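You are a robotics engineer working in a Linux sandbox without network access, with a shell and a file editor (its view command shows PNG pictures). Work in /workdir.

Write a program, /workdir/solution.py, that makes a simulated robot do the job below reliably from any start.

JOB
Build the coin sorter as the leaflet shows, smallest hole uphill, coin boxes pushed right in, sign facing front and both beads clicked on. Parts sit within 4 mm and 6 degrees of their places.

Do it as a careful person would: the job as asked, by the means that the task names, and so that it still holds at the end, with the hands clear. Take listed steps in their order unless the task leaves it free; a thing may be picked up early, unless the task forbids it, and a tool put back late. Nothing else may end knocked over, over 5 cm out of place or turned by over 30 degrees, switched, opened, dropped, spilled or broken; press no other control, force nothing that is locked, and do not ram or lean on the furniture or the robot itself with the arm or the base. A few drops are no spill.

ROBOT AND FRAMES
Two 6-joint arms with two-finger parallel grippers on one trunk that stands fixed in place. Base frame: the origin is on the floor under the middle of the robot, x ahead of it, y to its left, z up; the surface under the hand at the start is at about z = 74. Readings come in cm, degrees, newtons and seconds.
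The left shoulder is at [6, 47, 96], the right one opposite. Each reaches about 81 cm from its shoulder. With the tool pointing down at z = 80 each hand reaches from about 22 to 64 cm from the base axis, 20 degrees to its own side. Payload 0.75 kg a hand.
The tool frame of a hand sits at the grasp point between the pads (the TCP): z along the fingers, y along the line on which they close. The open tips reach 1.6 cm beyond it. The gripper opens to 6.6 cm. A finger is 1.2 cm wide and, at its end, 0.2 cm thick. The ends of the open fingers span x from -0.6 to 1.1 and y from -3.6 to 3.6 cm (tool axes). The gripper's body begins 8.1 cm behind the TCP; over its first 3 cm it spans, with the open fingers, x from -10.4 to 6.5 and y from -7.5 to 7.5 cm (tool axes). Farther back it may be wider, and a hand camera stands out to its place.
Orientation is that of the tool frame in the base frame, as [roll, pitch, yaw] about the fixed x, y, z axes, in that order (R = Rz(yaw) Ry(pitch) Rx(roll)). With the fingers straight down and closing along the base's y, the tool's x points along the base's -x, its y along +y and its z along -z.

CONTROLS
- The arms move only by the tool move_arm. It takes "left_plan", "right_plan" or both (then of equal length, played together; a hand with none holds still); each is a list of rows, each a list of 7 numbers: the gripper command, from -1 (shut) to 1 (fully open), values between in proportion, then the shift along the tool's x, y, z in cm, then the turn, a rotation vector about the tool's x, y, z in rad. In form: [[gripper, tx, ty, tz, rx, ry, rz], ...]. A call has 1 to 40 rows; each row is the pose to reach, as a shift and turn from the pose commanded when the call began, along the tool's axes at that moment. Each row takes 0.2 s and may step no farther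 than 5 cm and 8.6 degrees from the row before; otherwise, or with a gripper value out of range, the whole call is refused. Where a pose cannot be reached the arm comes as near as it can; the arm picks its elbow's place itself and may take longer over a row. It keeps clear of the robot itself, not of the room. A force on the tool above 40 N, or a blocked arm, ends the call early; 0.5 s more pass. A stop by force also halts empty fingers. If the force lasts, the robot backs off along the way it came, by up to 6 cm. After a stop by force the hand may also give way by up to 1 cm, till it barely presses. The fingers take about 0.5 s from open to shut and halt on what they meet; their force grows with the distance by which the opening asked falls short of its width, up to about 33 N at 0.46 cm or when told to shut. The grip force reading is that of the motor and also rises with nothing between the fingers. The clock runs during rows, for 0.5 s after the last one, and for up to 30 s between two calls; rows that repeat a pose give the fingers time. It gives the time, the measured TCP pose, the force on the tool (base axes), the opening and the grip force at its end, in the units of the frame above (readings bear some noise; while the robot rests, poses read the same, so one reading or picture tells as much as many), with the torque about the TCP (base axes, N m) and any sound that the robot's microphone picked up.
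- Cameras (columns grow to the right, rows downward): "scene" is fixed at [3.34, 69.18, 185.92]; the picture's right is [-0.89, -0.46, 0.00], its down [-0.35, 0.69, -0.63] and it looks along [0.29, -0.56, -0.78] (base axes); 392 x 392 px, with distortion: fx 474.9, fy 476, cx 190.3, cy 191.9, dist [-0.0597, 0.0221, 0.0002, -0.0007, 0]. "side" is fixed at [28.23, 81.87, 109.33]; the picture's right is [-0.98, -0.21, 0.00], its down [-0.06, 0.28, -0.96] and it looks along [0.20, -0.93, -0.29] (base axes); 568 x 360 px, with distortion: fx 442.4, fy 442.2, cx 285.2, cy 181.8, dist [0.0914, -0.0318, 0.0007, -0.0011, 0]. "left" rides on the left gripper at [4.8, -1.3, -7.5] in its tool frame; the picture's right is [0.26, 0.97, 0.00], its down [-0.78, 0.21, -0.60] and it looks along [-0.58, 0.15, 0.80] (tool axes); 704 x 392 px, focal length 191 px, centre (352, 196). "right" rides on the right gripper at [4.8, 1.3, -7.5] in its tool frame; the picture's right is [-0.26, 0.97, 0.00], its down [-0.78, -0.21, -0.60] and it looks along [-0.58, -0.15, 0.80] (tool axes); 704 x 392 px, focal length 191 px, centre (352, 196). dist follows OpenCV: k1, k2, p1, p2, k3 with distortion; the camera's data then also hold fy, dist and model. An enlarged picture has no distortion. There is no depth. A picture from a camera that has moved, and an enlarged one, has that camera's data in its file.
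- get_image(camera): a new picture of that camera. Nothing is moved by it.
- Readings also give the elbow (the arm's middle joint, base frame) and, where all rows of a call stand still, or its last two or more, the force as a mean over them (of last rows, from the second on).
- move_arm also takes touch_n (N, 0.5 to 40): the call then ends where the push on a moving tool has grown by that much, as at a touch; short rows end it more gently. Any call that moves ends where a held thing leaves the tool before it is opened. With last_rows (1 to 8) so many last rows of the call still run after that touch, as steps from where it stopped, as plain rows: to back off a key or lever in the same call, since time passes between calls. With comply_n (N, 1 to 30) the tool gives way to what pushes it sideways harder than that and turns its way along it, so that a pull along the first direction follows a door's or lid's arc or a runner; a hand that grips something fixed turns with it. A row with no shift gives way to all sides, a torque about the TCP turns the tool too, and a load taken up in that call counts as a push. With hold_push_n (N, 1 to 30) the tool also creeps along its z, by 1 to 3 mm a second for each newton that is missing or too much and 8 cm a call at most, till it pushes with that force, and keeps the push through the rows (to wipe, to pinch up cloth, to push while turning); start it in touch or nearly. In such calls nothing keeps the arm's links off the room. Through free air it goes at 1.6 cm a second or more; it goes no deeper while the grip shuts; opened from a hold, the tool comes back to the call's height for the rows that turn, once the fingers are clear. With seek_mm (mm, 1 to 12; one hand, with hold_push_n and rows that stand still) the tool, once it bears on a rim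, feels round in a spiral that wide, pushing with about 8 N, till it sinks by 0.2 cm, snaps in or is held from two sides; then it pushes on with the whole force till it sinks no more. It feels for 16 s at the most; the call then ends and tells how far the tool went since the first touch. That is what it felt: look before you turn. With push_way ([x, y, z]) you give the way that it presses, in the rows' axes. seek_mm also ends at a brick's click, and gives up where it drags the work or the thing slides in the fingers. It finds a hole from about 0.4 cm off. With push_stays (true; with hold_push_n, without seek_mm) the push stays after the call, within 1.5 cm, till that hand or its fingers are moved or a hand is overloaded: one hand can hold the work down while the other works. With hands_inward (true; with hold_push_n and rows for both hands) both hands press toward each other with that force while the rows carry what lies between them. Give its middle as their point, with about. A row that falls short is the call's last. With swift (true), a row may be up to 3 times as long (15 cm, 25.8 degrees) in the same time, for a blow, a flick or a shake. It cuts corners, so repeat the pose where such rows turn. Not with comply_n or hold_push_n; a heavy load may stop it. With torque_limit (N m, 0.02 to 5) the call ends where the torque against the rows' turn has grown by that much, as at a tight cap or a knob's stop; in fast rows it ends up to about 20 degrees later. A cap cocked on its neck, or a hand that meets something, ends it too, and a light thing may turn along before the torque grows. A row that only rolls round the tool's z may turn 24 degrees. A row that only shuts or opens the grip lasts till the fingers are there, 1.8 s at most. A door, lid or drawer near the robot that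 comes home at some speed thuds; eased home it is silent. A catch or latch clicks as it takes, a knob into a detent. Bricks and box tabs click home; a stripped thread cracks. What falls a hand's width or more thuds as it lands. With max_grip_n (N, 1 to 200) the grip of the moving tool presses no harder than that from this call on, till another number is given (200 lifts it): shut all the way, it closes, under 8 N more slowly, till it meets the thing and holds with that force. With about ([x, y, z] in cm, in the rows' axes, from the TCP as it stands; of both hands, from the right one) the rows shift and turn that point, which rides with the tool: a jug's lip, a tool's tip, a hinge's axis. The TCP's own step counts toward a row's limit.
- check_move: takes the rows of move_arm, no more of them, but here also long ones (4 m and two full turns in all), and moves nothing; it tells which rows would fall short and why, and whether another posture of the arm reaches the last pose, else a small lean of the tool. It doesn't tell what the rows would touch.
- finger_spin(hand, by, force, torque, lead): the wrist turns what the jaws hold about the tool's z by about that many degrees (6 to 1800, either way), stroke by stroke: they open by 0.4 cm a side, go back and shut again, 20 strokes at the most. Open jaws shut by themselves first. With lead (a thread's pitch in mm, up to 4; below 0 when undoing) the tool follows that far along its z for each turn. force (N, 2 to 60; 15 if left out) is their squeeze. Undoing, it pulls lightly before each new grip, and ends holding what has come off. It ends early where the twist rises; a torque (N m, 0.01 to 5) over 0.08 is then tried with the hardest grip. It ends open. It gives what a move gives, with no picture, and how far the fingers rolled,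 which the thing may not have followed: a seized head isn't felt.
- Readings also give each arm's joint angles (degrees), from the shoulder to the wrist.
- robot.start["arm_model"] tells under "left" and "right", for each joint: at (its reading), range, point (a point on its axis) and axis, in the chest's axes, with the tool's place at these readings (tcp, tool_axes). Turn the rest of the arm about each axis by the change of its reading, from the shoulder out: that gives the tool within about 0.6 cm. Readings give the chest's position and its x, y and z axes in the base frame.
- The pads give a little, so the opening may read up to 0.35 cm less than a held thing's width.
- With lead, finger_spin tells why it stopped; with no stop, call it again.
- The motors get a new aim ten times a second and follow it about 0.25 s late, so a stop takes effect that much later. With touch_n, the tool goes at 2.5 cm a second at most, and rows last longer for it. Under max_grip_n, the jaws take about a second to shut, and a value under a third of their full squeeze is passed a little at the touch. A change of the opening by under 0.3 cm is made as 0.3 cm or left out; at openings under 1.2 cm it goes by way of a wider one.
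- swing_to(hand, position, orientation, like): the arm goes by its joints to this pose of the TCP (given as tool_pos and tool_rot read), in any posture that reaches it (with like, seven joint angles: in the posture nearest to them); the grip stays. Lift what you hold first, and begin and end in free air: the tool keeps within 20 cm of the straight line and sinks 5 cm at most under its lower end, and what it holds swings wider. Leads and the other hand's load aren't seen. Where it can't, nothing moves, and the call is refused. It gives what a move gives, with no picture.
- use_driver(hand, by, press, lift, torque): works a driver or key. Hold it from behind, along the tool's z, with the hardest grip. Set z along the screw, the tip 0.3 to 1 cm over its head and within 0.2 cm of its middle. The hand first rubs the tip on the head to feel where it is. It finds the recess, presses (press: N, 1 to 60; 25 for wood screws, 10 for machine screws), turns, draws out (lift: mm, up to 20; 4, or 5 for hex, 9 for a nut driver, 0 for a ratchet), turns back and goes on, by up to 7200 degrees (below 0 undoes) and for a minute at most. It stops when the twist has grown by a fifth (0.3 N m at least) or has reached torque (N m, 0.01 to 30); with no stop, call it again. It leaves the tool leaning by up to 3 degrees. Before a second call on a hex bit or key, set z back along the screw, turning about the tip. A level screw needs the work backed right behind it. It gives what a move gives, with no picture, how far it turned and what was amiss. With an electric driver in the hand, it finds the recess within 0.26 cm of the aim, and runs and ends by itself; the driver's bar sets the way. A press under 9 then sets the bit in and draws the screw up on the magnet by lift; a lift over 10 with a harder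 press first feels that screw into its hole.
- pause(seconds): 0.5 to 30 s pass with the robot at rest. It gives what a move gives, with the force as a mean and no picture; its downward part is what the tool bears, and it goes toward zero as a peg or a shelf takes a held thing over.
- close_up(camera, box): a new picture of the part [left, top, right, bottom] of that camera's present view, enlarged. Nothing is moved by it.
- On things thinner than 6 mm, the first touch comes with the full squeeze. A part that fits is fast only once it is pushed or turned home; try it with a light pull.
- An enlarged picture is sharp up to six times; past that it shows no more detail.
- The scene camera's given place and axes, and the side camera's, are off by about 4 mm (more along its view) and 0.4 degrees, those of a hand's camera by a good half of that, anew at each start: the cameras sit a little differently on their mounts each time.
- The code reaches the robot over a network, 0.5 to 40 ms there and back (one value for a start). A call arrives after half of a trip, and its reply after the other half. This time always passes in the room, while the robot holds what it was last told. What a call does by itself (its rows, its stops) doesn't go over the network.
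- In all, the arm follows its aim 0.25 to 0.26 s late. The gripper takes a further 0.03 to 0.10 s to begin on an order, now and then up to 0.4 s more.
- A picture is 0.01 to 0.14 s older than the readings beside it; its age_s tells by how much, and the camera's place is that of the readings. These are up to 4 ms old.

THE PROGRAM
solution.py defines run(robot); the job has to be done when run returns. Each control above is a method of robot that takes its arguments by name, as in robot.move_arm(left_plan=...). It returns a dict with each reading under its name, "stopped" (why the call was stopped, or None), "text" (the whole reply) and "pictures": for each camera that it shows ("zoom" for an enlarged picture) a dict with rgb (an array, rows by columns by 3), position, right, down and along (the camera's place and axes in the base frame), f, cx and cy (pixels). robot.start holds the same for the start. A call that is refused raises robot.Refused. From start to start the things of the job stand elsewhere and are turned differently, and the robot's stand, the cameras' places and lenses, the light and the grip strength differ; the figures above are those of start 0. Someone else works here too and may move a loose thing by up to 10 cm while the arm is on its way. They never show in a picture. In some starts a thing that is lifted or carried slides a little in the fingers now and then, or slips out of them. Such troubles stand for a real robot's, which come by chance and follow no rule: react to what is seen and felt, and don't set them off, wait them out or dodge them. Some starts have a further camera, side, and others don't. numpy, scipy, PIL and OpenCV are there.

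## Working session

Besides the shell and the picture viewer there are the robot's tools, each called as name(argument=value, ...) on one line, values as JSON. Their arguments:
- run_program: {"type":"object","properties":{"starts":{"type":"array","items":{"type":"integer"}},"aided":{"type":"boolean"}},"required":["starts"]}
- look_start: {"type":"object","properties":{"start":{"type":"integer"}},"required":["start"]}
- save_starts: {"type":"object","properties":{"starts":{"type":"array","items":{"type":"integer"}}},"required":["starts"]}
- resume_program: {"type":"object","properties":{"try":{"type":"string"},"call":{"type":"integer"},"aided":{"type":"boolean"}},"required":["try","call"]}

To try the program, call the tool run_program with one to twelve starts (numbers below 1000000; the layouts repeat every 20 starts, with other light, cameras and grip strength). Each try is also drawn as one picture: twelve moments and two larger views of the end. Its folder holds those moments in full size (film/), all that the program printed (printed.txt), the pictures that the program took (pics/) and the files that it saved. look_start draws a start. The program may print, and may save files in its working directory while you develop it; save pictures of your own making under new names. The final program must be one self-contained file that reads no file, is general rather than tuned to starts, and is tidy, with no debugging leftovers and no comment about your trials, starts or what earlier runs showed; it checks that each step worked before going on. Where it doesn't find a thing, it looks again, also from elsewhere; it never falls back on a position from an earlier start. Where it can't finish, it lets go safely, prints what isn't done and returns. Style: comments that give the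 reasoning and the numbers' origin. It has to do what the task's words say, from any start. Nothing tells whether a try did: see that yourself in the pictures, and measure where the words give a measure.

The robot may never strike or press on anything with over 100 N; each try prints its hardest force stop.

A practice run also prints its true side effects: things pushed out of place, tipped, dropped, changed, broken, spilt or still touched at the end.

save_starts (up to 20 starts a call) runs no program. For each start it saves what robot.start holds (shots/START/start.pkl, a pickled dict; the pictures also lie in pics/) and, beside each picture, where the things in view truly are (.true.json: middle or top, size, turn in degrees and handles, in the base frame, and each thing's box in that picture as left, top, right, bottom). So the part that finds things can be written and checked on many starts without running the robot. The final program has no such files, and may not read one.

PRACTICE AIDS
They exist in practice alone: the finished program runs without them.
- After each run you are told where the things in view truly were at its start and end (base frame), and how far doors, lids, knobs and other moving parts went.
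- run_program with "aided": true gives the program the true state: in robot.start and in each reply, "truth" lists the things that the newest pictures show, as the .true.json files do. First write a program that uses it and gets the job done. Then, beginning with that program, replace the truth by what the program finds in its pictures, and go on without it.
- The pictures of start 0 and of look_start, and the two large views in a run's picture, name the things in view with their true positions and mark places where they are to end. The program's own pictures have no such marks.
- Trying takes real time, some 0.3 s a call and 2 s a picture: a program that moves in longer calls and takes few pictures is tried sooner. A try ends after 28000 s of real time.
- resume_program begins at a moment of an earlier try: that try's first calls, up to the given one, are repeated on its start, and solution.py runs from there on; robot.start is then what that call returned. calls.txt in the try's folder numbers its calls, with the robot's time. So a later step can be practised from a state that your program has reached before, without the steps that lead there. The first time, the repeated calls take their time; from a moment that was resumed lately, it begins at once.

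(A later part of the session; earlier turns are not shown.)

```bash
cd /workdir; cat src/head.txt src/48_kit* src/50_scene*
```

```text
"""Builds the coin sorter from its kit, in the leaflet's order.

The arms' readings are off by millimetres and degrees, while the slots leave under a millimetre of play. So all that
matters is measured with the hand cameras: the edges of models of the kit are fitted to their pictures. One hand
carries a part, the other watches it go in, and each part is looked at again once it has been let go. What does not go
in is lined up anew; what is not where it was is searched for.
"""
# --------------------------------------------------------------------------------------
# Where each part is packed, where it belongs, and how it is handled.
# --------------------------------------------------------------------------------------

ROUND = tuple(range(0, 360, 15))
LYING = 1.0   # a part that merely lies somewhere is lowered on to its place from this height
HOVER = 1.8   # room round a part at its first stop: in a posture not yet sighted, the hand may be over 1 cm off


@dataclass
class Spot:
    """A place for a part on a tray or on the board."""
    support: Frame
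    local: np.ndarray
    engage: float = 0.3         # how far from there the part first meets what guides or holds it
    way: tuple = (0, 0, -1)     # the way in
    aside: tuple = (0, 0, 0)    # a part comes and goes this far to the side, away from a close neighbour
    ledge: float = 0.0          # so much farther in, the way gets narrower still

    def world(self):
        return self.support.world() @ self.local

    def outward(self, distance):
        return -distance * self.support.world()[:3, :3] @ self.way

    def stop(self):
        """The shift from the spot to where a part stops first on coming, and last on going."""
        return shift(*self.outward(self.engage + HOVER) + self.support.world()[:3, :3] @ self.aside)

    def turned(self, degrees):
        return replace(self, local=self.local @ turn("z", degrees))


@dataclass
class Handling:
    kind: str
    width: float                # between the fingers
    points: list                # where it may be pinched, best first
    leans: range                # how far the tool may lean from the vertical, best first
    yaw: float                  # 0: the fingers close along the part's y; 90: along its x
    turns: tuple                # turns about z that leave it the same
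    tip: tuple                  # the point that goes in first
    within: tuple               # how near that point has to be to the way in, along the board's x, y and z
    push: float = 4.0           # newtons with which it is pressed home
    gap: float = 2.4            # how much wider than the part the fingers open
    squeeze: float = 200.0      # newtons of grip at most; 200 is no limit
    details: tuple = ()         # points that the other hand takes enlarged pictures of
    play: tuple = ((0.04, 0.04, 0.015), 0.2)   # cm and degrees by which it may move in its place between two looks

    def fits(self, opening):
        """Whether shut fingers at this opening are on the part. Their pads are said to give by up to 0.35 cm."""
        return self.width - 0.35 < opening < self.width + 0.2


SOCKET = Handling("socket", 2.2, [(POST_X, -POST_Y, 2.2)], [50], 0, (0,), (0, 0, 0), (0, 0, 0), gap=3.0)


class Part(Frame):
    def __init__(self, name, shape, how, packed, home, paint=None):
        super().__init__(name, packed.support, packed.local, shape)
        self.how, self.packed, self.home, self.spot, self.paint = how, packed, home, packed, paint
        self.done = False

    def lay(self, spot):
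        self.parent, self.local, self.spot = spot.support, spot.local.copy(), spot

    def loose(self):
        """Whether it just lies on a tray, where it may be moved about, rather than in a holder."""
        return self.parent is not self.home.support and self.parent is self.spot.support and self.spot.engage <= LYING


def kit(left, right, board):
    """All parts in the leaflet's order, from the left and the right tray to the board."""
    how = Handling("wall", CARD, [(0, y, 3.4) for y in (0, -2.5, -5)], range(20, 55, 5), 90, (0, 180),
                   (0, 0, -TAB), (0.03, 0.12, 0.15))
    parts = [Part("stop wall", wall_shape(), how, Spot(right, shift(0, 0, 0.6 + TAB), TAB),
                  Spot(board, shift(WALL_X, 0, 0), TAB, aside=(-HOVER, 0, 0)))]

    # From right to left, so that the slots that both arms reach stay free for passing ribs on.
    for k, y in ((4, 5), (3, 0), (2, -10), (1, 10), (0, -5)):
        how = Handling("rib", CARD, [(x, 0, rib_top(k) - 2.4) for x in (0, -1.2)], range(25, 60, 5), 0, (0, 180),
                       (0, 0, -TAB), (0.12, 0.03, 0.15))
        parts.append(Part(f"rib {k + 1}", rib_shape(k), how, Spot(left, shift(11, y, 0.6 + TAB), TAB),
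                          Spot(board, shift(0, rib_y(k), 0), TAB, aside=(-HOVER, 0, 0))))

    # The ramp lies on the downhill edges of the beds, and its low end is left 1 mm short of the stop.
    how = Handling("ramp", 3.8, [(0, y, 0.45) for y in (0.9, 1.5, -4.0)], range(10, 55, 5), 90, (0,),
                   (0, 0, 0), (0.05, 0.08, 0.15), push=2.0, gap=2.0, squeeze=20.0)
    home = shift(0, 1.78, rib_top(2) - 1 + SLOPE * (1.78 + CARD / 2)) @ turn("x", TILT)
    parts.append(Part("ramp", ramp_shape(), how, Spot(right, shift(-5.5, 0, 1.2), LYING), Spot(board, home, 1.1)))

    how = Handling("rail", CARD, [(0, y, 3.05 + SLOPE * y) for y in (0, -2.6, -5.2, -7.8)], range(20, 60, 5), 90, (0,),
                   (0, 0, 0), (0.05, 0.08, 0.2), gap=1.8)
    for name, x, side in (("back rail", 10.6, 1), ("front rail", 15.4, -1)):
        parts.append(Part(name, rail_shape(), how, Spot(right, shift(x, -0.85, 4.62), 3.2),
                          Spot(board, shift(side * RAIL_X, 0, rib_top(2) - NOTCH), 2 * NOTCH)))

    how = Handling("block", 4.4, [(0, 0, 1.3)], range(10, 50, 5), 0, (0, 180), (0, 0, 0), (0.05, 0.05, 0.15),
                   push=2.0, gap=1.6, squeeze=20.0)
    parts.append(Part("slot block", block_shape(), how, Spot(left, shift(-11.8, 6, FLOOR) @ turn("z", 90), LYING),
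                      Spot(board, shift(0, SEAT_Y, rib_top(2) - NOTCH + SEAT_Z - 0.6), 0.8)))

    # The boxes are thin and a full grip crushes them. The green one goes first: its place on the tray is the nearest
    # to the right arm. Each comes over the board's edge from above, and enters its bay 4.5 mm above the board: half
    # of the room that the rail leaves in the lowest bay.
    how = Handling("box", 1.8, [(-5.5, 0, 1.7)], range(30, 60, 5), 0, (0,), (4.5, 0, 0), (0.2, 0.05, 0.15),
                   push=1.0, gap=1.4, squeeze=8.0)
    for colour, bay, y in (("green", 2, -10.2), ("blue", 3, 3.4), ("yellow", 1, 10.2), ("red", 0, -3.4)):
        home = Spot(board, shift(WALL_X - CARD / 2 - 4.5, rib_y(bay + 0.5), 0), 9.35, (0.999, 0, -0.048), (0, 0, 1.2))
        parts.append(Part(colour + " box", box_shape(), how, Spot(left, shift(-0.4, y, FLOOR), LYING), home, colour))

    # A post can lean by a degree in its socket, which is 3 mm at its top; the sign and the beads sway with it.
    swaying = (0.15, 0.15, 0.03), 0.7
    how = Handling("post", 0.8, [(0, 0, 15.5), (0, 0, 17)], range(45, 85, 5), 0, ROUND, (0, 0, 0), (0.06, 0.06, 0.2),
                   details=((0, 0, 0),), play=((0.02, 0.02, 0.015), 0.7))
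    for name, side in (("left post", 1), ("right post", -1)):
        parts.append(Part(name, post_shape(), how, Spot(right, shift(20.5, -5 * side, FLOOR), 3.4),
                          Spot(board, shift(POST_X, side * POST_Y, 0), 3.4)))

    how = Handling("sign", 1.6, [(0, y, 2.8) for y in (0, -2, -4.5, -5.5)], range(10, 65, 5), 90, (0,),
                   (0, 0, 0), (0.05, 0.05, 0.15), push=2.0, details=((0, -POST_Y, 0), (0, POST_Y, 0)), play=swaying)
    parts.append(Part("sign", sign_shape(), how, Spot(right, shift(5, 0, FLOOR), LYING),
                      Spot(board, shift(POST_X, 0, COLLAR), POST_LENGTH - COLLAR, ledge=PEG)))

    how = Handling("bead", 1.8, [(0, 0, 1.1)], range(50, 10, -5), 0, ROUND, (0, 0, 0), (0.06, 0.06, 0.15),
                   details=((0, 0, 0),), play=swaying)
    for name, side, y in (("right bead", -1, -9), ("left bead", 1, -3)):
        home = Spot(board, shift(POST_X, side * POST_Y, POST_LENGTH - PEG), PEG)
        parts.append(Part(name, bead_shape(), how, Spot(left, shift(-11.8, y, FLOOR), LYING), home, "red"))
    return parts
# --------------------------------------------------------------------------------------
# The table with all that is on it: keeping clear of it, and finding it in pictures.
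# --------------------------------------------------------------------------------------


class Obstacles:
    """The boxes round some frames' shapes, for distances to points."""

    def __init__(self, frames, wide_berth=()):
        boxes = [(frame.world(), low, high) for frame in frames for low, high in frame.shape.bounds]
        boxes += [(frame.world(), low - 1.5, high + 1.5) for frame in wide_berth for low, high in frame.shape.bounds]
        self.axes = np.array([T[:3, :3] for T, _, _ in boxes])
        self.middles = np.array([apply(T, (low + high) / 2) for T, low, high in boxes])
        self.halves = np.array([(high - low) / 2 for _, low, high in boxes])

    def distances(self, points, which=slice(None)):
        beyond = np.abs((points - self.middles[which, None]) @ self.axes[which]) - self.halves[which, None]
        return norm(np.maximum(beyond, 0), axis=2) + np.minimum(beyond.max(2), 0)

    def clearance(self, points, enough=4.0):
        middle = (points.min(0) + points.max(0)) / 2
        near = self.distances(middle[None])[:, 0] < norm(points - middle, axis=1).max() + enough
        return min(self.distances(points, near).min(), enough) if near.any() else enough


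def finger_skin(arm, opening):
    return np.vstack([f.shape.skin + [0, side * opening / 2, 0] for f, side in zip(arm.fingers, (-1, 1))])


def swept(arm, poses):
    """The room that a hand takes up at some poses."""
    return Obstacles([Frame("hand", None, T @ inv(arm.hand.world()) @ frame.world(), frame.shape)
                      for T in poses for frame in (arm.hand, *arm.fingers)])


def watching_pose(target, azimuth, elevation, distance, ahead):
    """The tool pose whose camera sees a target in the given direction, 'ahead' degrees ahead of the fingers' axis."""
    way = apply(turn("z", azimuth) @ turn("y", elevation), (1, 0, 0))
    return shift(*(target - distance * way)) @ turn("z", azimuth) @ turn("y", elevation + ahead - 90) @ DOWN @ shift(
        -4.8, 0, 7.5)


class Scene:
    def __init__(self, robot):
        self.sounds = set()   # what was heard, in moves of either arm, since work on the present part began
        self.left, self.right = self.arms = Arm(robot, "left", self.sounds), Arm(robot, "right", self.sounds)
        self.left.other, self.right.other = self.right, self.left
        # Until they are found, the trays and the board are put in the middle of the part of the table where each
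        # is searched for: ahead of the left arm, of the robot's middle and of the right arm.
        self.left_tray = Frame("left tray", None, shift(47, 20, TABLE), left_tray_shape())
        self.right_tray = Frame("right tray", None, shift(40, -40, TABLE), right_tray_shape())
        self.board = Frame("board", None, shift(50, -10, TABLE + BOARD), board_shape())
        self.parts = kit(self.left_tray, self.right_tray, self.board)
        # The robot's own stand, and the back of the table from 5 cm behind the left tray, where the leaflet leans.
        self.room = [Frame("table", None, None, plain_block((18, 120), (-120, 120), (0, TABLE))),
                     Frame("stand", None, None, plain_block((-30, 18), (-70, 70), (79.5, 83.3))),
                     Frame("back", self.left_tray, None, plain_block((21.5, 60), (-50, 20), (0, 12))),
                     Frame("back", self.left_tray, None, plain_block((26, 60), (-50, 20), (12, 30)))]

    def things(self):
        return [self.left_tray, self.right_tray, self.board, *self.parts]

    def on(self, support):
        return [thing for thing in self.things() if support in thing.chain()]

    # ---- moving among things

    def obstacles(self, arm, but=None, other_arm=True):
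        frames = [thing for thing in self.things() if thing is not but and arm.hand not in thing.chain()]
        other = [arm.other.hand, *arm.other.fingers, *arm.other.links] if other_arm else []
        return Obstacles(frames + self.room, other)

    def travel(self, arm, goal, may_ask=True):
        """Takes the hand, with what it holds, to a true pose: up and back as far as need be, across, and down.

        may_ask: where the way is tight, the other arm may be parked first.
        """
        end = arm.joints_for(goal)
        if not arm.chain.easy(end):
            raise Trouble(f"the {arm.name} arm cannot reach")
        obstacles, start = self.obstacles(arm), arm.hand.world()
        skins = [arm.hand.shape.skin, finger_skin(arm, arm.opening)]
        if arm.held:
            skins.append(apply(inv(start) @ arm.held.world(), arm.held.shape.skin))
        skin = np.vstack(skins)
        ends = [(apply(T, skin), obstacles.clearance(apply(T, skin))) for T in (start, goal)]

        def length(a, b):
            return 45 * norm((a - b)[:3]) + 20 * norm((a - b)[3:])   # about the hand's way in cm

        def shortfall(a, b):
            """3 cm of room are wanted, except near the ends, where there may not be so much."""
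            worst = 0
            for q in np.linspace(a, b, int(length(a, b) / 2.5) + 2):
                points = apply(arm.true_pose(q), skin)
                wanted = min([3.0] + [room - 0.3 + 0.2 * norm(points - at, axis=1).max() for at, room in ends])
                worst = max(worst, wanted - obstacles.clearance(points))
            return worst

        def waypoints(T, q):
            inward = np.r_[(arm.chain.shoulder - T[:3, 3])[:2], 0]
            found = [(q, 0)]
            for up, back in ((4, 0), (9, 0), (3, 8), (9, 6), (15, 3), (15, 12), (21, 8), (21, 18)):
                above = shift(*(back * inward / norm(inward) + [0, 0, up])) @ T
                via = arm.joints_for(above, q) if arm.chain.stretch(above) < STRETCH else None
                if arm.chain.easy(via):
                    found.append((via, shortfall(q, via)))
            return found

        best = shortfall(arm.q, end), [end]
        if best[0] > 0:
            routes = itertools.product(waypoints(start, arm.q), waypoints(goal, end))
            for (a, bad_a), (b, bad_b) in sorted(routes, key=lambda r: length(arm.q, r[0][0]) + length(
                    r[0][0], r[1][0]) + length(r[1][0], end)):
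                if max(bad_a, bad_b) < best[0]:
                    best = min(best, (max(bad_a, bad_b, shortfall(a, b)), [a, b, end]), key=lambda found: found[0])
        if best[0] > 1 and may_ask and not arm.other.held:
            self.park(arm.other, may_ask=False)
            return self.travel(arm, goal, may_ask=False)
        if best[0] > 2:
            raise Trouble(f"the {arm.name} arm finds no free way")
        # Each leg starts and ends slowly, since the arm follows a quarter of a second late and would cut corners.
        path = []
        for a, b in zip([arm.q] + best[1], best[1]):
            if length(a, b) > 0:
                count = int(length(a, b) / 2.6) + 3
                path += [a + (b - a) * (1 - np.cos(np.pi * k / count)) / 2 for k in range(1, count + 1)]
        arm.follow(path or [end], learn=0.8)

    def park(self, arm, may_ask=True):
        """Takes a hand back toward its shoulder, high above its tray."""
        self.travel(arm, grip_pose((34, 33 * arm.side, TABLE + 27), 15, -10 * arm.side), may_ask)

    def make_way(self, arm, poses):
        """Parks the other hand if it is near any of this hand's coming poses."""
        other = arm.other
        skin = apply(other.hand.world(), np.vstack([other.hand.shape.skin, finger_skin(other, other.opening)]))
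        if swept(arm, poses).clearance(skin, 6) < 6:
            self.park(other)

    def station(self, arm, target, azimuths, elevations, distances, ahead, keep_off=None, visible=()):
        """The first pose with a view of the target that a hand can take with room to spare, or None.

        keep_off: the room that the other hand is going to need. visible: points that nothing may hide.
        """
        obstacles, things = self.obstacles(arm), self.obstacles(arm.other, other_arm=False)
        skin = np.vstack([arm.hand.shape.skin, finger_skin(arm, OPENING)])
        for distance, elevation, azimuth in itertools.product(distances, elevations, azimuths):
            T = watching_pose(target, azimuth, elevation, distance, ahead)
            points, lens = apply(T, skin), (T @ arm.camera.local)[:3, 3]
            rays = [point + np.arange(2, distance)[:, None] * (lens - point) / distance for point in visible]
            if (arm.chain.stretch(T) < STRETCH - 2 and obstacles.clearance(points) >= 4
                    and (keep_off is None or keep_off.clearance(points, 7) >= 7)
                    and all(things.clearance(ray) > 0.5 and keep_off.clearance(ray) > 0.3 for ray in rays)
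                    and arm.chain.easy(arm.joints_for(T))):
                return T
        return None

    def stand_at(self, arm, station):
        if norm(difference(station, arm.hand.world()) / slack(2, 5)) > 1:
            self.travel(arm, station)
        if not arm.held and arm.grip < 1:
            arm.set_opening(OPENING)

    # ---- looking

    def sight(self, arm, counted, points=None, margin=0.0):
        """A new picture, with all that may hide things in it and the things whose edges count."""
        drawn = self.things() + arm.fingers + [arm.other.hand, *arm.other.fingers, *arm.other.links]
        return arm.picture(points, margin), drawn, counted

    def kept(self, arm, sights):
        """Hangs a hand's sights on a stand-in for it, so that the hand may move on. Gives the stand-in."""
        stand_in = Frame("stand-in", None, arm.hand.world())
        for view, drawn, _ in sights:
            view.camera = Frame("camera", stand_in, arm.camera.local)
            drawn[:] = [Frame(f.name, stand_in, f.local, f.shape) if f in arm.fingers else f for f in drawn]
        return stand_in

    def bearing(self, arm, support, sight):
        """Finds a hand's true pose from its picture of a tray or the board with what stands on it."""
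        strange, things = arm.strangeness(), self.on(support)
        sights = [(*sight[:2], things)]
        # A hand that has stood still since it was last sighted is where it was; any change is then the support's.
        hand = slack(0.2 + 0.7 * strange, 0.4 + 2 * strange) if strange > 0.02 else slack(0.06, 0.12)

        def borne_out(fit):
            """The share of the edges that are seen, leaving out the loose part that fits worst: it may be gone."""
            loose = [[thing for thing in things if thing is not part] for part in things[1:] if part.loose()]
            return max(fit.agreement(some)[0] for some in [things] + loose)

        # The trays and the board lie loose, and each part that is drawn out or set in may shift them a little.
        fit = Fit(sights, {arm.hand: hand, support: slack((0.15, 0.15, 0), (0, 0, 0.4))})
        if strange > 0.3 or borne_out(fit.refine()) < 0.68:
            fit.undo()
            fit.search([arm.hand])
        share = borne_out(fit)
        if fit.agreement()[1] > 150 and (share < 0.6 or fit.surprise() > 25):
            # That explains the picture badly: something may have given the support a shove.
            self.report("bearing doubtful", fit)
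            found = arm.hand.local.copy(), support.local.copy()
            fit.undo()
            shoved = Fit(sights, {arm.hand: hand, support: slack((1.5, 1.5, 0), (0, 0, 5))})
            if borne_out(shoved.search([support, arm.hand], count=5000)) > share - 0.02:
                fit = shoved
            else:
                arm.hand.local, support.local = found
        self.report("bearing", fit)
        if borne_out(fit) < 0.52 or fit.agreement()[1] < 40 or fit.surprise() > 25:
            fit.undo()
            raise Trouble(f"the {support.name} is not where it was")
        arm.sighted()

    def overviews(self, arm, middle):
        """Takes a hand to one view of a place on the table after another, yielding at each."""
        outward = np.arctan2(*(middle - arm.chain.shoulder)[1::-1]) / DEG
        for azimuth, elevation, distance in ((0.5, 58, 36), (1, 50, 42), (0, 68, 40), (0.5, 45, 34)):
            azimuths = azimuth * outward * np.array([1, 0.5, 1.5])
            station = self.station(arm, middle, azimuths, (elevation, elevation + 8), [distance], 14)
            if station is not None:
                self.stand_at(arm, station)
                yield

    def find_support(self, arm, support, spread, turned=5):
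        """Searches the table for a tray or the board, within about so many cm and degrees of where it is taken to be."""
        expected, things = support.local, self.on(support)
        for _ in self.overviews(arm, apply(expected, support.shape.middle)):
            sight = arm.picture(), things + arm.fingers, things
            hand, doubt, finds = arm.hand.local, 0.4 + 0.6 * arm.strangeness(), []
            free = {support: slack((spread, spread, 0), (0, 0, turned)), arm.hand: slack(doubt, 2.4 * doubt)}
            # A search goes by the edges that are in view from where it starts, so it is started from several places.
            for x, y in itertools.product((0, -spread, spread), repeat=2):
                support.local, arm.hand.local = shift(x, y) @ expected, hand
                fit = Fit([sight], free).search([support, arm.hand], count=8000, keep=5)
                self.report("find " + support.name, fit)
                share, total = fit.agreement()
                finds.append((share * (total > 100), support.local, arm.hand.local))
                if finds[-1][0] > 0.72:
                    break
            share, support.local, arm.hand.local = max(finds, key=lambda find: find[0])
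            if share > 0.55:   # a right fit shows 0.7 to 0.9 of its edges, a wrong one about 0.4
                return arm.sighted()
            support.local, arm.hand.local = expected, hand
        raise Trouble(f"the {support.name} was not found")

    def is_seen(self, part, fit, least):
        """Whether a fit's last picture shows at least such a share of a part's edges and, on a tray, its colour."""
        share, total = fit.agreement([part])
        coloured = not (part.paint and part.loose()) or fit.sights[-1][0].paint_of(part) == part.paint
        return share >= least and total > 8 and coloured

    def find_loose(self, arm, part):
        """Looks for a part that lay on a tray, within the 10 cm by which someone may have moved it."""
        tray = part.parent
        others = Obstacles([other for other in self.on(tray)[1:] if other is not part])

        def plausible():
            return self.is_seen(part, fit, 0.55) and others.clearance(apply(part.world(), part.shape.skin)) > -0.3

        for _ in self.overviews(arm, apply(part.world(), part.shape.middle)):
            sight = self.sight(arm, [part], apply(part.world(), part.shape.points), 11)
            self.bearing(arm, tray, sight)
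            fit = Fit([sight], {part: slack((5, 5, 0.1), (0.5, 0.5, 12))})
            fit.search([part], plausible, count=12000, keep=10)
            self.report("find " + part.name, fit)
            if plausible():
                part.lay(replace(part.spot, local=part.local))
                return
            fit.undo()
        raise Trouble(f"the {part.name} was not found")

    def take_stock(self, arm, tray):
        """Finds a tray afresh, and each loose part that is no longer where it was on it."""
        self.find_support(arm, tray, 4)
        missing = []
        for part in self.on(tray)[1:]:
            if part.loose():
                sight = self.sight(arm, self.on(tray), apply(part.world(), part.shape.points), 5)
                fit = Fit([sight], {arm.hand: slack(0.2, 0.4), part: slack((0.2, 0.2, 0.03), (0.5, 0.5, 2))}).refine(8)
                self.report("stock " + part.name, fit)
                if not self.is_seen(part, fit, 0.62):
                    missing.append((fit.agreement([part])[0], part))
                fit.undo()
        for _, part in sorted(missing, key=lambda entry: entry[0]):
            self.find_loose(arm, part)

    def survey(self):
        for arm in self.arms:
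            raised = shift(z=max(0, TABLE + 28 - arm.hand.world()[2, 3])) @ arm.hand.world()   # well above the posts
            if arm.chain.stretch(raised) < STRETCH:
                arm.move(raised, step=2, learn=0.8)
            if not (arm.find_camera() or arm.find_camera()):
                print(f"The {arm.name} camera does not show its fingers well; going by its stated place.")
        # Both arms see the board, which ties together what each finds on its own side.
        self.find_support(self.right, self.right_tray, 7)
        self.find_support(self.right, self.board, 7)
        self.find_support(self.left, self.board, 0.3, 0.7)
        self.find_support(self.left, self.left_tray, 7)
```

```bash
cd /workdir; cat src/60_steps* src/90_run*
```

```text
# --------------------------------------------------------------------------------------
# Choosing the arm, the grip and, where neither arm reaches both ends, a place to pass a part on.
# --------------------------------------------------------------------------------------

RELAY = 8.0   # what it costs to set a part down on its way, on the scale of end_cost()
BACK = 6.0    # the hand looks from this far back along its fingers before it takes hold, and after it has let go


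@dataclass
class Plan:
    arm: Arm
    grip: np.ndarray      # the tool's pose in the part's frame
    source: Spot          # both are turned to the side of the part that is taken for its front
    target: Spot
    cost: float


class Planner(Scene):
    def end_cost(self, arm, part, obstacles, spot, grip):
        """What speaks against holding a part so at one end of its way; infinite if it cannot be done."""
        hold = spot.world() @ grip
        poses = hold, hold @ shift(z=-BACK), shift(*spot.outward(spot.engage + 0.5)) @ hold, spot.stop() @ hold
        if max(arm.chain.stretch(T) for T in poses) > STRETCH + 1.5:
            return np.inf
        fingers = finger_skin(arm, min(part.how.width + part.how.gap, OPENING))
        between = [*poses, hold @ shift(z=-BACK / 2), shift(*spot.outward(spot.engage / 2)) @ hold]
        finger_room = min(obstacles.clearance(apply(T, fingers)) for T in between)
        body_room = min(obstacles.clearance(apply(T, arm.hand.shape.skin)) for T in between)
        if finger_room < 0.1 or body_room < 0.6:
            return np.inf
        first = arm.joints_for(hold)
        postures = [first] + [arm.joints_for(T, first) for T in poses[1:] if first is not None]
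        if not all(arm.chain.easy(q) for q in postures):
            return np.inf
        stretch = max(arm.chain.stretch(arm.chain.forward(q)[0]) for q in postures)
        if stretch > STRETCH:
            return np.inf
        bend = min(q[4] for q in postures) / DEG
        # The weights make any one of these, at its limit, count about as much as a relay.
        return (0.15 * max(0, stretch - 53) ** 2 + 8 * max(0, stretch - 58.6) + 8 * max(0, 0.6 - finger_room)
                + 2 * max(0, 2.2 - body_room) ** 2 + 0.1 * max(0, 30 - bend))

    def plan(self, arm, part, source, target):
        """The best way for one arm to bring a part from one spot to another, or None."""
        how, obstacles, best = part.how, self.obstacles(arm, but=part, other_arm=False), None
        body = Obstacles([Frame("body", shape=arm.hand.shape)])

        def best_side(spot, grip):
            return min(((self.end_cost(arm, part, obstacles, spot.turned(t), grip), spot.turned(t)) for t in how.turns),
                       key=lambda option: option[0])

        for (i, point), (j, lean) in itertools.product(enumerate(how.points), enumerate(how.leans)):
            grip, liking = grip_pose(point, lean, how.yaw), 1.0 * i + 0.3 * j
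            if best and liking >= best.cost or body.clearance(apply(inv(grip), part.shape.skin)) < 0.5:
                continue
            take = best_side(source, grip)
            if take[0] < np.inf:
                put = best_side(target, grip)
                if liking + take[0] + put[0] < (best.cost if best else np.inf):
                    best = Plan(arm, grip, take[1], put[1], liking + take[0] + put[0])
        return best

    def rests(self, part):
        """Free spots where a part may be left, for the other arm or for another grip."""
        alike = [other for other in self.parts if other.how.kind == part.how.kind and other is not part]
        spots = [other.home for other in alike if part.how.kind in ("rib", "box")]
        if part.how.kind == "box":
            spots += [other.packed for other in alike + [part]]
        if part.how.kind == "bead":
            spots.append(Spot(self.board, shift(0, SEAT_Y + 1.2, rib_top(2) - NOTCH + SEAT_Z + 1.8)))   # on the block
        return [spot for spot in spots if norm((spot.world() - part.world())[:3, 3]) > 1
                and Obstacles(alike).clearance(apply(spot.world(), part.shape.skin)) > 0.3]

    def next_leg(self, part):
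        """The plan that brings a part home, or else to a rest from which an arm can."""
        here = replace(part.spot, local=part.local)
        options = [(plan.cost, plan) for plan in (self.plan(arm, part, here, part.home) for arm in self.arms) if plan]
        if not options or min(cost for cost, _ in options) > RELAY:
            for rest in self.rests(part):
                firsts = [plan for plan in (self.plan(arm, part, here, rest) for arm in self.arms) if plan]
                seconds = [plan for plan in (self.plan(arm, part, rest, part.home) for arm in self.arms if firsts) if plan]
                options += [(first.cost + second.cost + RELAY, first) for first in firsts for second in seconds]
        if not options:
            raise Trouble(f"no arm can bring the {part.name} to its place")
        return min(options, key=lambda option: option[0])[1]

    def rehearse(self, place):
        """What the whole build would cost with the board at a place; infinite if it cannot be done there."""
        board, before = self.board.local, [(part, part.spot, part.local) for part in self.parts]
        self.board.local, cost = place, 0
        try:
            for tray in (self.left_tray, self.right_tray):
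                if Obstacles([tray]).clearance(apply(place @ shift(z=-1), self.board.shape.skin)) < 0.8:
                    return np.inf
            for part in self.parts:
                while not same_place(part.spot, part.home):
                    plan = self.next_leg(part)
                    cost += plan.cost
                    part.lay(plan.target)
            return cost
        except Trouble:
            return np.inf
        finally:
            self.board.local = board
            for part, spot, local in before:
                part.parent, part.spot, part.local = spot.support, spot, local

    def best_board_place(self):
        """Where the board should lie, or None if it is well where it is.

        Only at about 48 cm ahead do the arms reach its back and still have room to push the boxes in at its front.
        """
        x, y, z = self.board.local[:3, 3]
        places = [None] * int(abs(x - 48) < 2) + [shift(ahead, y + left, z) for ahead, left in (
            (48, 0), (47, 0), (48.5, -2.5), (49.2, -1.8), (48, 1.5), (46, 0), (49.2, 0))]
        costs = []
        for place in places:
            costs.append(self.rehearse(self.board.local if place is None else place) + 10 * (place is not None))
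            dbg("rehearsed", None if place is None else place[:2, 3], costs[-1])
            if costs[-1] < 105:   # with every part within easy reach, the build costs 70 to 90
                break
        return places[int(np.argmin(costs))]


def same_place(a, b):
    return a.support is b.support and norm((a.local - b.local)[:3, 3]) < 0.1
def run(robot):
    worker = Worker(robot)
    try:
        worker.survey()
        worker.lay_board()
        worker.assemble()
    except Trouble as trouble:
        print(f"Giving up: {trouble}.")
    worker.finish()
```

```bash
cd /workdir; sed -n 1,260p src/70_work*
```

```text
# --------------------------------------------------------------------------------------
# The work: taking a part, setting it in under the other hand's camera, and checking it.
# --------------------------------------------------------------------------------------

PEG_ROOM = 0.24                               # the radius of the sign's holes less that of the posts' pegs
ALONG_PADS = np.array([1, 0, 1, 0, 1, 0])     # the parts of a twist (tool axes) that shut fingers leave free
MISHAPS = 5                                   # so many are put up with for one part
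# The fingers taper by 11 degrees, so at this lean their underside is level. It bears on the bead 2 cm from their tips.
ON_TOP = shift(z=BEAD_HEIGHT) @ turn("y", -79) @ DOWN @ shift(-1.26, 0, 0.4)


class Worker(Planner):
    # ---- taking hold

    def locate(self, arm, thing):
        """Finds, from one picture, where a hand truly is and how a thing stands on its tray or on the board."""
        support = thing.chain()[-1]
        sight = self.sight(arm, self.on(support), apply(thing.world(), thing.shape.points), 4 + 2 * arm.strangeness())
        self.bearing(arm, support, sight)
        fit = Fit([sight], {arm.hand: slack(0.2, 0.4), thing: slack((0.08, 0.08, 0.03), 1.0)}).refine(8)
        self.report("locate " + thing.name, fit)
        arm.sighted()
        return fit

    def approach(self, arm, thing, grip, wary):
        """Brings the open fingers round a thing, looking twice on the way in. wary: mind its neighbours too."""
        for back in (2.5, 0):
            fit = self.locate(arm, thing)
            if fit.agreement([thing])[0] < 0.5 or thing in self.parts and not self.is_seen(thing, fit, 0.5):
                fit.undo()
                raise Trouble(f"the {thing.name} is not where it was")
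            for other in self.on(thing.chain()[-1])[1:]:
                share, total = fit.agreement([other])
                if wary and other.loose() and total > 60 and share < 0.35:
                    raise Trouble(f"the {other.name} is not where it was")
            arm.move(thing.world() @ grip @ shift(z=-back), step=0.8, learn=0.5)
        hold = thing.world() @ grip
        arm.settle(hold, PINCH, (0.2, 0.08, 0.2), hold[:3, :3], tries=4)
        dbg("pinch miss", arm.miss(hold, PINCH) @ hold[:3, :3])
        if norm(arm.miss(hold, PINCH)) > 0.6:
            raise Trouble(f"the hand does not get to the {thing.name}")

    def pinch(self, arm, thing, grip, how, wary=True):
        """Shuts the fingers on a thing, with the tool at a pose given in the thing's frame."""
        self.make_way(arm, [thing.world() @ grip @ shift(z=-back) for back in (0, BACK)])
        arm.set_opening(how.width + how.gap)
        self.travel(arm, thing.world() @ grip @ shift(z=-BACK))
        outside = arm.hand.world()
        try:
            self.approach(arm, thing, grip, wary)
            arm.shut(how.squeeze)
            dbg("opening", arm.opening)
            if not how.fits(arm.opening):
                raise Trouble(f"the fingers did not shut on the {thing.name}")
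        except Trouble:
            arm.set_opening(how.width + how.gap)
            arm.move(outside)
            raise

    def let_go(self, arm, how):
        arm.move(arm.hand.world())   # with no push left in the joints, the hand stays put as it opens
        arm.held = None
        arm.set_opening(how.width + how.gap)
        arm.move(arm.hand.world() @ shift(z=-BACK), step=0.8)

    def shift_board(self, place):
        """Slides the empty board over the table by the socket of its right post."""
        arm, board = self.right, self.board
        grip = grip_pose(SOCKET.points[0], SOCKET.leans[0])
        self.pinch(arm, board, grip, SOCKET)
        arm.move(place @ grip, step=0.6)
        board.local = place.copy()
        self.let_go(arm, SOCKET)
        # The trays have stayed, so they tell the board's shift from the hand's error.
        sight = self.sight(arm, [board, self.right_tray, self.left_tray])
        fit = Fit([sight], {board: slack((1, 1, 0), (0, 0, 8)), arm.hand: slack(0.3, 0.6)}).search([board])
        self.report("board moved", fit)
        if fit.agreement([board])[0] < 0.5 or norm(difference(board.local, place) / slack(1, 4)) > 1:
            raise Trouble("the board did not follow the hand")
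        arm.sighted()

    def take(self, plan, part, wary):
        arm, source = plan.arm, plan.source
        part.local = source.local.copy()
        self.make_way(arm, [source.stop() @ part.world() @ plan.grip])
        self.pinch(arm, part, plan.grip, part.how, wary)
        # The fingers centre the part between them and turn it flat against their faces.
        arm.pads.local, arm.held, arm.plan = shift(*PINCH), part, plan
        slip = to_twist(inv(arm.pads.world()) @ part.world() @ plan.grip @ shift(*PINCH))
        part.parent, part.local = arm.pads, from_twist(slip * ALONG_PADS) @ inv(plan.grip @ shift(*PINCH))
        self.draw_out(arm, source, arm.hand.world())

    def draw_out(self, arm, spot, inside):
        """Takes the held part out to a spot's first stop. inside: the hand's pose with the part right in."""
        if any(spot.aside):
            arm.move(shift(*spot.outward(spot.engage + HOVER / 2)) @ inside, step=0.6)
        arm.move(spot.stop() @ inside, step=0.6)

    # ---- setting in

    def stations(self, arm, part, spot, poses):
        """Where the idle hand is to watch the way in from, clear of the working hand's poses.

        One view tells depth poorly, so a second one is sought that looks from a direction as unlike as may be.
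        """
        entry = shift(*spot.outward(spot.engage)) @ spot.world()
        eye, room, tip = arm.other, swept(arm, poses), apply(entry, part.how.tip)
        details, distances = [apply(entry, point) for point in part.how.details], (30, 36, 44, 52)
        for elevations, visible in (((50, 40, 60, 30), details), ((40, 30, 50, 60), ()))[not details:]:
            first = self.station(eye, tip, arm.side * np.array([50, 65, 35, 80]), elevations, distances, 20, room, visible)
            if first is not None:
                break
        else:
            raise Trouble(f"the {eye.name} hand finds no place to watch from")
        middle = apply(entry, part.shape.middle)
        taken = abs(np.arctan2(*(tip - (first @ eye.camera.local)[:3, 3])[1::-1])) / DEG
        for azimuth in sorted(range(5, 100, 10), key=lambda azimuth: -abs(azimuth - taken))[:6]:
            second = self.station(eye, middle, [arm.side * azimuth], (30, 40, 20, 55), distances, 20, room)
            if second is not None:
                dbg("stations", [(T @ eye.camera.local)[:3, 3] - tip for T in (first, second)])
                return [first, second]
        return [first]

    def watch(self, arm, part, spot, stations):
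        """Pictures of a part at its spot: the other hand's from each station, and last this hand's own.

        Gives them with the slack of all frames but the part's.
        """
        region = np.vstack([apply(T, part.shape.points) for T in (part.world(), spot.world())])
        others = [thing for thing in self.on(spot.support) if thing is not part]
        eye, counted, sights, free = arm.other, others + [part], [], {}
        for station in sorted(stations, key=lambda T: norm(difference(T, eye.hand.world()))):
            self.stand_at(eye, station)
            seen = [self.sight(eye, counted, region, 3 + 2 * eye.strangeness())]
            self.bearing(eye, spot.support, seen[0])
            seen += [self.sight(eye, counted, apply(part.world(), [point]), 4) for point in part.how.details]
            free[self.kept(eye, seen)] = slack(0.2, 0.4)
            sights += seen
        # Any touch may have tipped a post over to the other side of its socket, so each is searched for from upright.
        for post in others[1:]:
            if post.how.kind == "post":
                post.lay(post.spot)
                Fit([(*sight[:2], [post]) for sight in sights], {post: slack(*post.how.play)}).search([post], keep=1)
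        strange = arm.strangeness()
        sights.append(self.sight(arm, counted, region, 3 + 2 * strange))
        free[arm.hand] = slack(0.15 + 0.75 * strange, 0.3 + 2 * strange)
        free.update({other: slack(*other.how.play) for other in others[1:]})
        return sights, free

    def look_at_work(self, arm, part, spot, stations, doubt):
        """Fits both hands and the part in the fingers to pictures from both hands.

        doubt: 1 where the part may have moved in the fingers since it was last seen, less where it has had little cause.
        """
        if not part.how.fits(arm.opening):
            raise Trouble(f"the {part.name} is no longer between the fingers")
        sights, free = self.watch(arm, part, spot, stations)

        def fit_with(sights, free, slide, swing):
            """A part can slide and swing along the pads, but it stays flat between them."""
            flat = shift(*PINCH) @ from_twist(to_twist(shift(*-PINCH) @ arm.pads.local) * ALONG_PADS)
            return Fit(sights, {**free, arm.pads: slack((slide, 0.06, slide), (0.7, swing, 0.7))}, {arm.pads: flat})

        fit = fit_with(sights, free, 0.2 * doubt, 2 * doubt).refine(8)
        if doubt >= 1 or fit.agreement([part])[0] < 0.68:
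            # The hand may be off, or the part may have moved farther between the fingers, or both.
            fit.undo()
            moved = [(view, drawn, counted if view.camera is arm.camera else [part]) for view, drawn, counted in sights]
            for swing in (7, 20):
                rough = fit_with(moved, {arm.hand: free[arm.hand]}, 0.5, swing)
                for frames in ([arm.hand], [arm.hand, arm.pads], [arm.pads]):
                    rough.search(frames, keep=2)
                self.report("search " + part.name, rough)
                if rough.agreement([part])[0] > 0.6:
                    break
            fit = fit_with(sights, free, 0.2, 2).refine(8)
        self.report("work " + part.name, fit)
        if fit.agreement([part])[0] < 0.5:
            raise Trouble(f"the {part.name} is not seen in the fingers")
        arm.sighted()

    def leans(self):
        """How far the tips of the left and of the right post lie from over their sockets."""
        return [(apply(post.local, (0, 0, POST_LENGTH)) - post.home.local[:3, 3]) * [1, 1, 0]
                for post in self.parts if post.how.kind == "post"]

    def goal(self, part, spot, short=0.0):
        """The pose in the room of a part that is so far short of a spot, on its way in.

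        The beads and the sign go by where the posts' tips are; on its way down, the sign draws the posts upright.
        """
        target = spot.local
        if part.how.kind == "bead" and same_place(spot, part.home):
            target = shift(*self.leans()[int(target[1, 3] < 0)]) @ target
        if part.how.kind == "sign" and same_place(spot, part.home):
            left, right = np.array(self.leans()) * min(short / (spot.engage - spot.ledge), 1)
            target = nudged(target, np.r_[(left + right) / 2, 0, 0, (right - left)[0] / (2 * POST_Y)])
        return shift(*spot.outward(short)) @ spot.support.world() @ target

    def hand_at(self, arm, spot, short=0.0):
        """The hand's pose that has the held part so far short of a spot."""
        return self.goal(arm.held, spot, short) @ inv(arm.held.world()) @ arm.hand.world()

    def short_of(self, part, spot):
        """How far a part's tip still has to go."""
        tip = part.how.tip
        return (apply(part.world(), tip) - apply(self.goal(part, spot), tip)) @ spot.outward(1)

    def steady(self, arm, spot, T):
        """Brings the hand to a pose, as exactly as the held part needs it for going into a spot."""
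        how = arm.held.how
        points = apply(inv(arm.hand.world()) @ arm.held.world(), how.details or how.tip)
        arm.settle(T, points, how.within, spot.support.world()[:3, :3], tries=12)
        dbg("settled", *arm.miss(T, points) @ spot.support.world()[:3, :3], *(self.leans() if spot.ledge else ()))

    def line_up(self, arm, spot, stations, rim, aside=np.eye(4)):
        """Looks at the held part just short of a rim that lies so far out from a spot, and sets it right over it."""
        arm.move(self.hand_at(arm, spot, rim + 0.5), step=0.5, learn=0.5)
        self.look_at_work(arm, arm.held, spot, stations, 0.5)
        self.steady(arm, spot, aside @ self.hand_at(arm, spot, rim + 0.25))

    def thread(self, arm, sign, spot, stations):
        """Lowers the sign over the posts' pegs, to just above their shoulders. False where it rests on a tip."""
        if self.short_of(sign, spot) > spot.engage - 0.3:
            self.line_up(arm, spot, stations, spot.engage)
        over = self.hand_at(arm, spot, spot.engage - spot.ledge + 0.3)
        arm.move(over, step=0.35)
        dbg(" peg", arm.miss(over, PINCH))
        if self.short_of(sign, spot) > spot.engage - 0.15:
            return False
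        # The holes have under 1 mm of room round the posts. If these splay, the one that leans more is pushed up.
        (_, left, _), (_, right, _) = self.leans()
        if abs(left - right) > 0.1:
            push = -np.sign(left + right) * (PEG_ROOM + abs(left - right) / 2)
            dbg(" splay", left, right, push)
            self.steady(arm, spot, shift(*push * spot.support.world()[:3, 1]) @ over)
        return True

    def enter(self, arm, part, spot, stations, aside):
        """Lines the held part up and slides it in. False where it meets a rim instead.

        The joints give way, so a part that is held up stays short of its aim, and presses with a few newtons only.
        """
        if spot.ledge and not self.thread(arm, part, spot, stations):
            return False
        rim = spot.engage - spot.ledge
        self.line_up(arm, spot, stations, rim, aside)
        for n, short in enumerate(np.linspace(max(rim - 0.5, 0), 0, int(rim / 1.4) + 1 + (rim > 0.5))):
            trail = arm.trail
            arm.move(aside @ self.hand_at(arm, spot, short), step=0.35, learn=0.4)
            dbg(" in", round(short, 2), arm.miss(self.hand_at(arm, spot, short), apply(inv(arm.hand.world()) @ part.world(), part.how.tip)) @ spot.support.world()[:3, :3])
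            allowed = short + (0.45 if n else 0.33)
            # A long way in is watched as it goes. Once in, a part that seems held up is looked at before it is drawn out.
            if rim > 4 and n % 2 == 0 and short > 0 or n and self.short_of(part, spot) > allowed:
                self.look_at_work(arm, part, spot, stations, 0.5)
            if self.short_of(part, spot) > allowed:
                arm.trail = trail   # this miss was no fault of the command
                return False
        return True
```

```bash
cd /workdir; sed -n 261,500p src/70_work*
```

```text
    def seat(self, arm, spot):
        """Carries the held part to a spot, sets it in, lets go and looks whether it sits."""
        part, how = arm.held, arm.held.how
        inside = self.hand_at(arm, spot)
        poses = [spot.stop() @ inside, self.hand_at(arm, spot, spot.engage), inside, inside @ shift(z=-BACK)]
        self.make_way(arm, poses)
        self.travel(arm, poses[0])
        stations = self.stations(arm, part, spot, poses)
        watched = stations if how.details else stations[:1]
        # A part that has swung in the fingers is first set straight, well short of the way in.
        for _ in range(4):
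            self.look_at_work(arm, part, spot, watched, 1)
            stop = spot.stop() @ self.hand_at(arm, spot)
            if norm(difference(stop, arm.hand.world())[3:]) < 2.5 * DEG:
                break
            arm.move(stop, step=0.5, learn=0.5)
        # Where it meets the rim, it is tried again with both views, then also a little to each side.
        crosswise = sorted(np.argsort(np.abs(spot.way))[:2], key=lambda axis: how.within[axis])
        across = (spot.support.world()[:3, :3] * how.within)[:, crosswise]
        try:
            for offsets in ((0, 0), (0, 0), (3, 0), (-3, 0), (0, 2), (0, -2), (3, 2), (-3, -2), (3, -2), (-3, 2)):
                aside = shift(*across @ offsets)
                if self.enter(arm, part, spot, watched, aside) or self.clicked(part):
                    break
                watched = stations
            else:
                raise Trouble(f"the {part.name} does not go in")
            arm.press(aside @ self.hand_at(arm, spot), -spot.outward(how.push))
            self.look_at_work(arm, part, spot, watched, 1)
            dbg("seen", tw(difference(inv(spot.support.world()) @ part.world(), spot.local)))
            if self.short_of(part, spot) > 0.3:
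                raise Trouble(f"the {part.name} does not go right in")
        except Trouble:
            if not self.clicked(part):
                if how.fits(arm.opening):
                    self.draw_out(arm, spot, self.hand_at(arm, spot))
                raise
        reached = self.goal(part, spot)
        part.lay(spot)
        part.put(reached)
        self.let_go(arm, how)
        self.check(arm, part, watched)
        if how.kind == "bead" and same_place(spot, part.home) and not self.clicked(part):
            self.click_on(part)

    def clicked(self, part):
        """Whether a bead was heard to click on. It must then not be pulled at again, for its post would come along."""
        return part.how.kind == "bead" and bool(self.sounds)

    def click_on(self, part):
        """Presses on a bead, with shut fingers laid level on its top, until it is heard to click.

        Between the pads it slips before it clicks, and from under a fingertip it escapes, since the post has play.
        """
        spot = part.spot
        obstacles = self.obstacles(self.right, but=part, other_arm=False)
        cost, arm, side = min(((self.end_cost(arm, part, obstacles, spot.turned(t), ON_TOP), arm, spot.turned(t))
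                               for arm in self.arms for t in ROUND), key=lambda option: option[0])
        if cost == np.inf:
            raise Trouble(f"no arm can press on the {part.name}")

        def over(height):
            return pose(part.world()[:3, 3] + spot.outward(height), side.world()[:3, :3]) @ ON_TOP

        poses = [over(3), over(0)]
        dbg("click_on", arm.name, arm.joints_for(poses[1]) / DEG)
        self.make_way(arm, poses)
        arm.set_opening(0)
        self.travel(arm, poses[0])
        stations = self.stations(arm, part, spot, poses)[:1]
        self.look_at(arm, part, stations)
        for _ in range(3):
            arm.move(over(1), step=0.6, learn=0.5)
            self.look_at(arm, part, stations)
            arm.settle(over(0.3), (0, 0, 0), 0.15)
            touch = over(0)
            with suppress(Trouble):   # the robot's own stop on force may end it
                for force in range(3, 32, 2):   # push fits are said to take up to 25 N
                    arm.press(touch, -spot.outward(force))
                    dbg("press", force, tw(difference(arm.hand.world(), touch)), "force", arm.robot.last[arm.name + "_wrist_force"], arm.opening)
                    if self.clicked(part) or norm(arm.miss(touch, (0, 0, 0))) > 1.5:
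                        break
            arm.move(over(1.5), step=0.6)
            if self.clicked(part):
                return
        raise Trouble(f"the {part.name} does not click")

    def look_at(self, arm, part, stations):
        """Fits a part that has been let go to pictures from both hands. Gives the share of its edges that are seen."""
        sights, free = self.watch(arm, part, part.spot, stations)
        self.bearing(arm, part.spot.support, sights[-1])
        fit = Fit(sights, {**free, part: slack((0.08, 0.08, 0.03), 1.0)}).refine(8)
        self.report("check " + part.name, fit)
        arm.sighted()
        share = fit.agreement([part])[0]
        if share < 0.7:
            elsewhere = Fit([(*sight[:2], [part]) for sight in sights], {part: slack(0.4, 3)}).search([part])
            self.report("elsewhere " + part.name, elsewhere)
            if elsewhere.agreement()[0] < share + 0.15:
                elsewhere.undo()
            share = max(share, elsewhere.agreement()[0])
        return share

    def check(self, arm, part, stations):
        """Makes sure from pictures that a part sits in its spot, within the job's 4 mm and 6 degrees less a margin."""
        share = self.look_at(arm, part, stations)
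        off = difference(part.world(), self.goal(part, part.spot))
        off[:3] += np.cross(off[3:], part.world()[:3, :3] @ part.shape.middle)
        dbg("left at", tw(off), share)
        if share < 0.45 or norm(off[:3]) > 0.36 or norm(off[3:]) > 5 * DEG:
            raise Trouble(f"the {part.name} does not sit right")

    # ---- keeping going

    def holder(self, part):
        return next((arm for arm in self.arms if arm.held is part), None)

    def look_afresh(self, part):
        """After a mishap, finds again what may have been moved."""
        arm = self.holder(part)
        if arm and not part.how.fits(arm.opening):
            # It has slipped out, and is looked for round the nearer end of its way.
            part.lay(min(arm.plan.source, arm.plan.target, key=lambda spot: norm((spot.world() - part.world())[:3, 3])))
            self.let_go(arm, part.how)
            arm = None
        support = arm.plan.target.support if arm else part.spot.support
        if arm:
            self.find_support(arm.other, support, 3)
        else:
            eye = self.left if apply(support.world(), support.shape.middle)[1] > 0 else self.right
            self.park(eye.other)
            self.take_stock(eye, support)
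            if not part.loose():
                part.lay(part.spot)
                sight = self.sight(eye, [part], apply(part.world(), part.shape.points), 5)
                fit = Fit([sight], {part: slack(0.3, 2)}).search([part])
                self.report("again " + part.name, fit)

    def bring(self, part):
        """Takes a part to its place, in as many legs as that needs."""
        self.sounds.clear()
        for mishaps in range(MISHAPS + 1):
            try:
                if mishaps:
                    self.look_afresh(part)
                while not part.done:
                    if not self.holder(part):
                        plan = self.next_leg(part)
                        dbg("==", part.name, plan.arm.name, "lean", round(np.arccos(-plan.grip[2, 2]) / DEG), apply(plan.grip, PINCH), "to", plan.target.local[:3, 3])
                        self.take(plan, part, wary=mishaps < 2)
                    arm = self.holder(part)
                    self.seat(arm, arm.plan.target)
                    part.done = same_place(part.spot, part.home)
                    checkpoint(self)
                return
            except Trouble as trouble:
                print(f"Mishap: {trouble}.")
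                part.done = self.clicked(part)
        raise Trouble(f"the {part.name} could not be brought to its place")

    def lay_board(self):
        place = self.best_board_place()
        for mishaps in range(MISHAPS + 1 if place is not None else 0):
            try:
                if mishaps:
                    self.find_support(self.right, self.board, 5)
                return self.shift_board(place)
            except Trouble as trouble:
                print(f"Mishap: {trouble}.")

    def inspect(self):
        """A last look at the sorter with each hand. A part that both pictures belie is no longer taken for done."""
        shares = {part: [] for part in self.parts}
        for arm in self.arms:
            self.park(arm.other)
            middle = apply(self.board.world(), (0, 0, 8))
            station = self.station(arm, middle, -arm.side * np.array([25, 40]), (25, 35), (36, 42), 20)
            if station is None:
                continue
            self.stand_at(arm, station)
            points = np.vstack([apply(part.world(), part.shape.points) for part in self.parts])
            sight = self.sight(arm, self.on(self.board), points, 3 + 2 * arm.strangeness())
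            self.bearing(arm, self.board, sight)
            fit = Fit([sight], {arm.hand: slack(0.2, 0.4), **{part: slack(*part.how.play) for part in self.parts}}).refine()
            self.report("inspect", fit)
            for part in self.parts:
                share, total = fit.agreement([part])
                shares[part] += [share] * int(total > 25)
        for part in self.parts:
            part.done = max(shares[part], default=1) > 0.4

    def assemble(self):
        for part in self.parts:
            self.bring(part)
        self.inspect()
        # Of all parts, only the boxes can still be got at once the sorter stands.
        for part in self.parts:
            if part.how.kind == "box":
                self.bring(part)

    def put_back(self, arm):
        """Frees a hand after a failure: its part goes back where it came from, or is let go just over that place."""
        part, source = arm.held, arm.plan.source
        with suppress(Trouble):
            self.seat(arm, source)
        if arm.held:
            with suppress(Trouble):
                self.travel(arm, source.stop() @ self.hand_at(arm, source))
                arm.move(self.hand_at(arm, source, source.engage), step=0.5)
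            self.let_go(arm, part.how)

    def finish(self):
        for arm in self.arms:
            with suppress(Trouble):
                if arm.held:
                    self.put_back(arm)
        for arm in self.arms:
            with suppress(Trouble):
                self.park(arm)
        undone = [part.name for part in self.parts if not part.done]
        print("Not done: " + ", ".join(undone) + "." if undone else "The coin sorter is built.")
```

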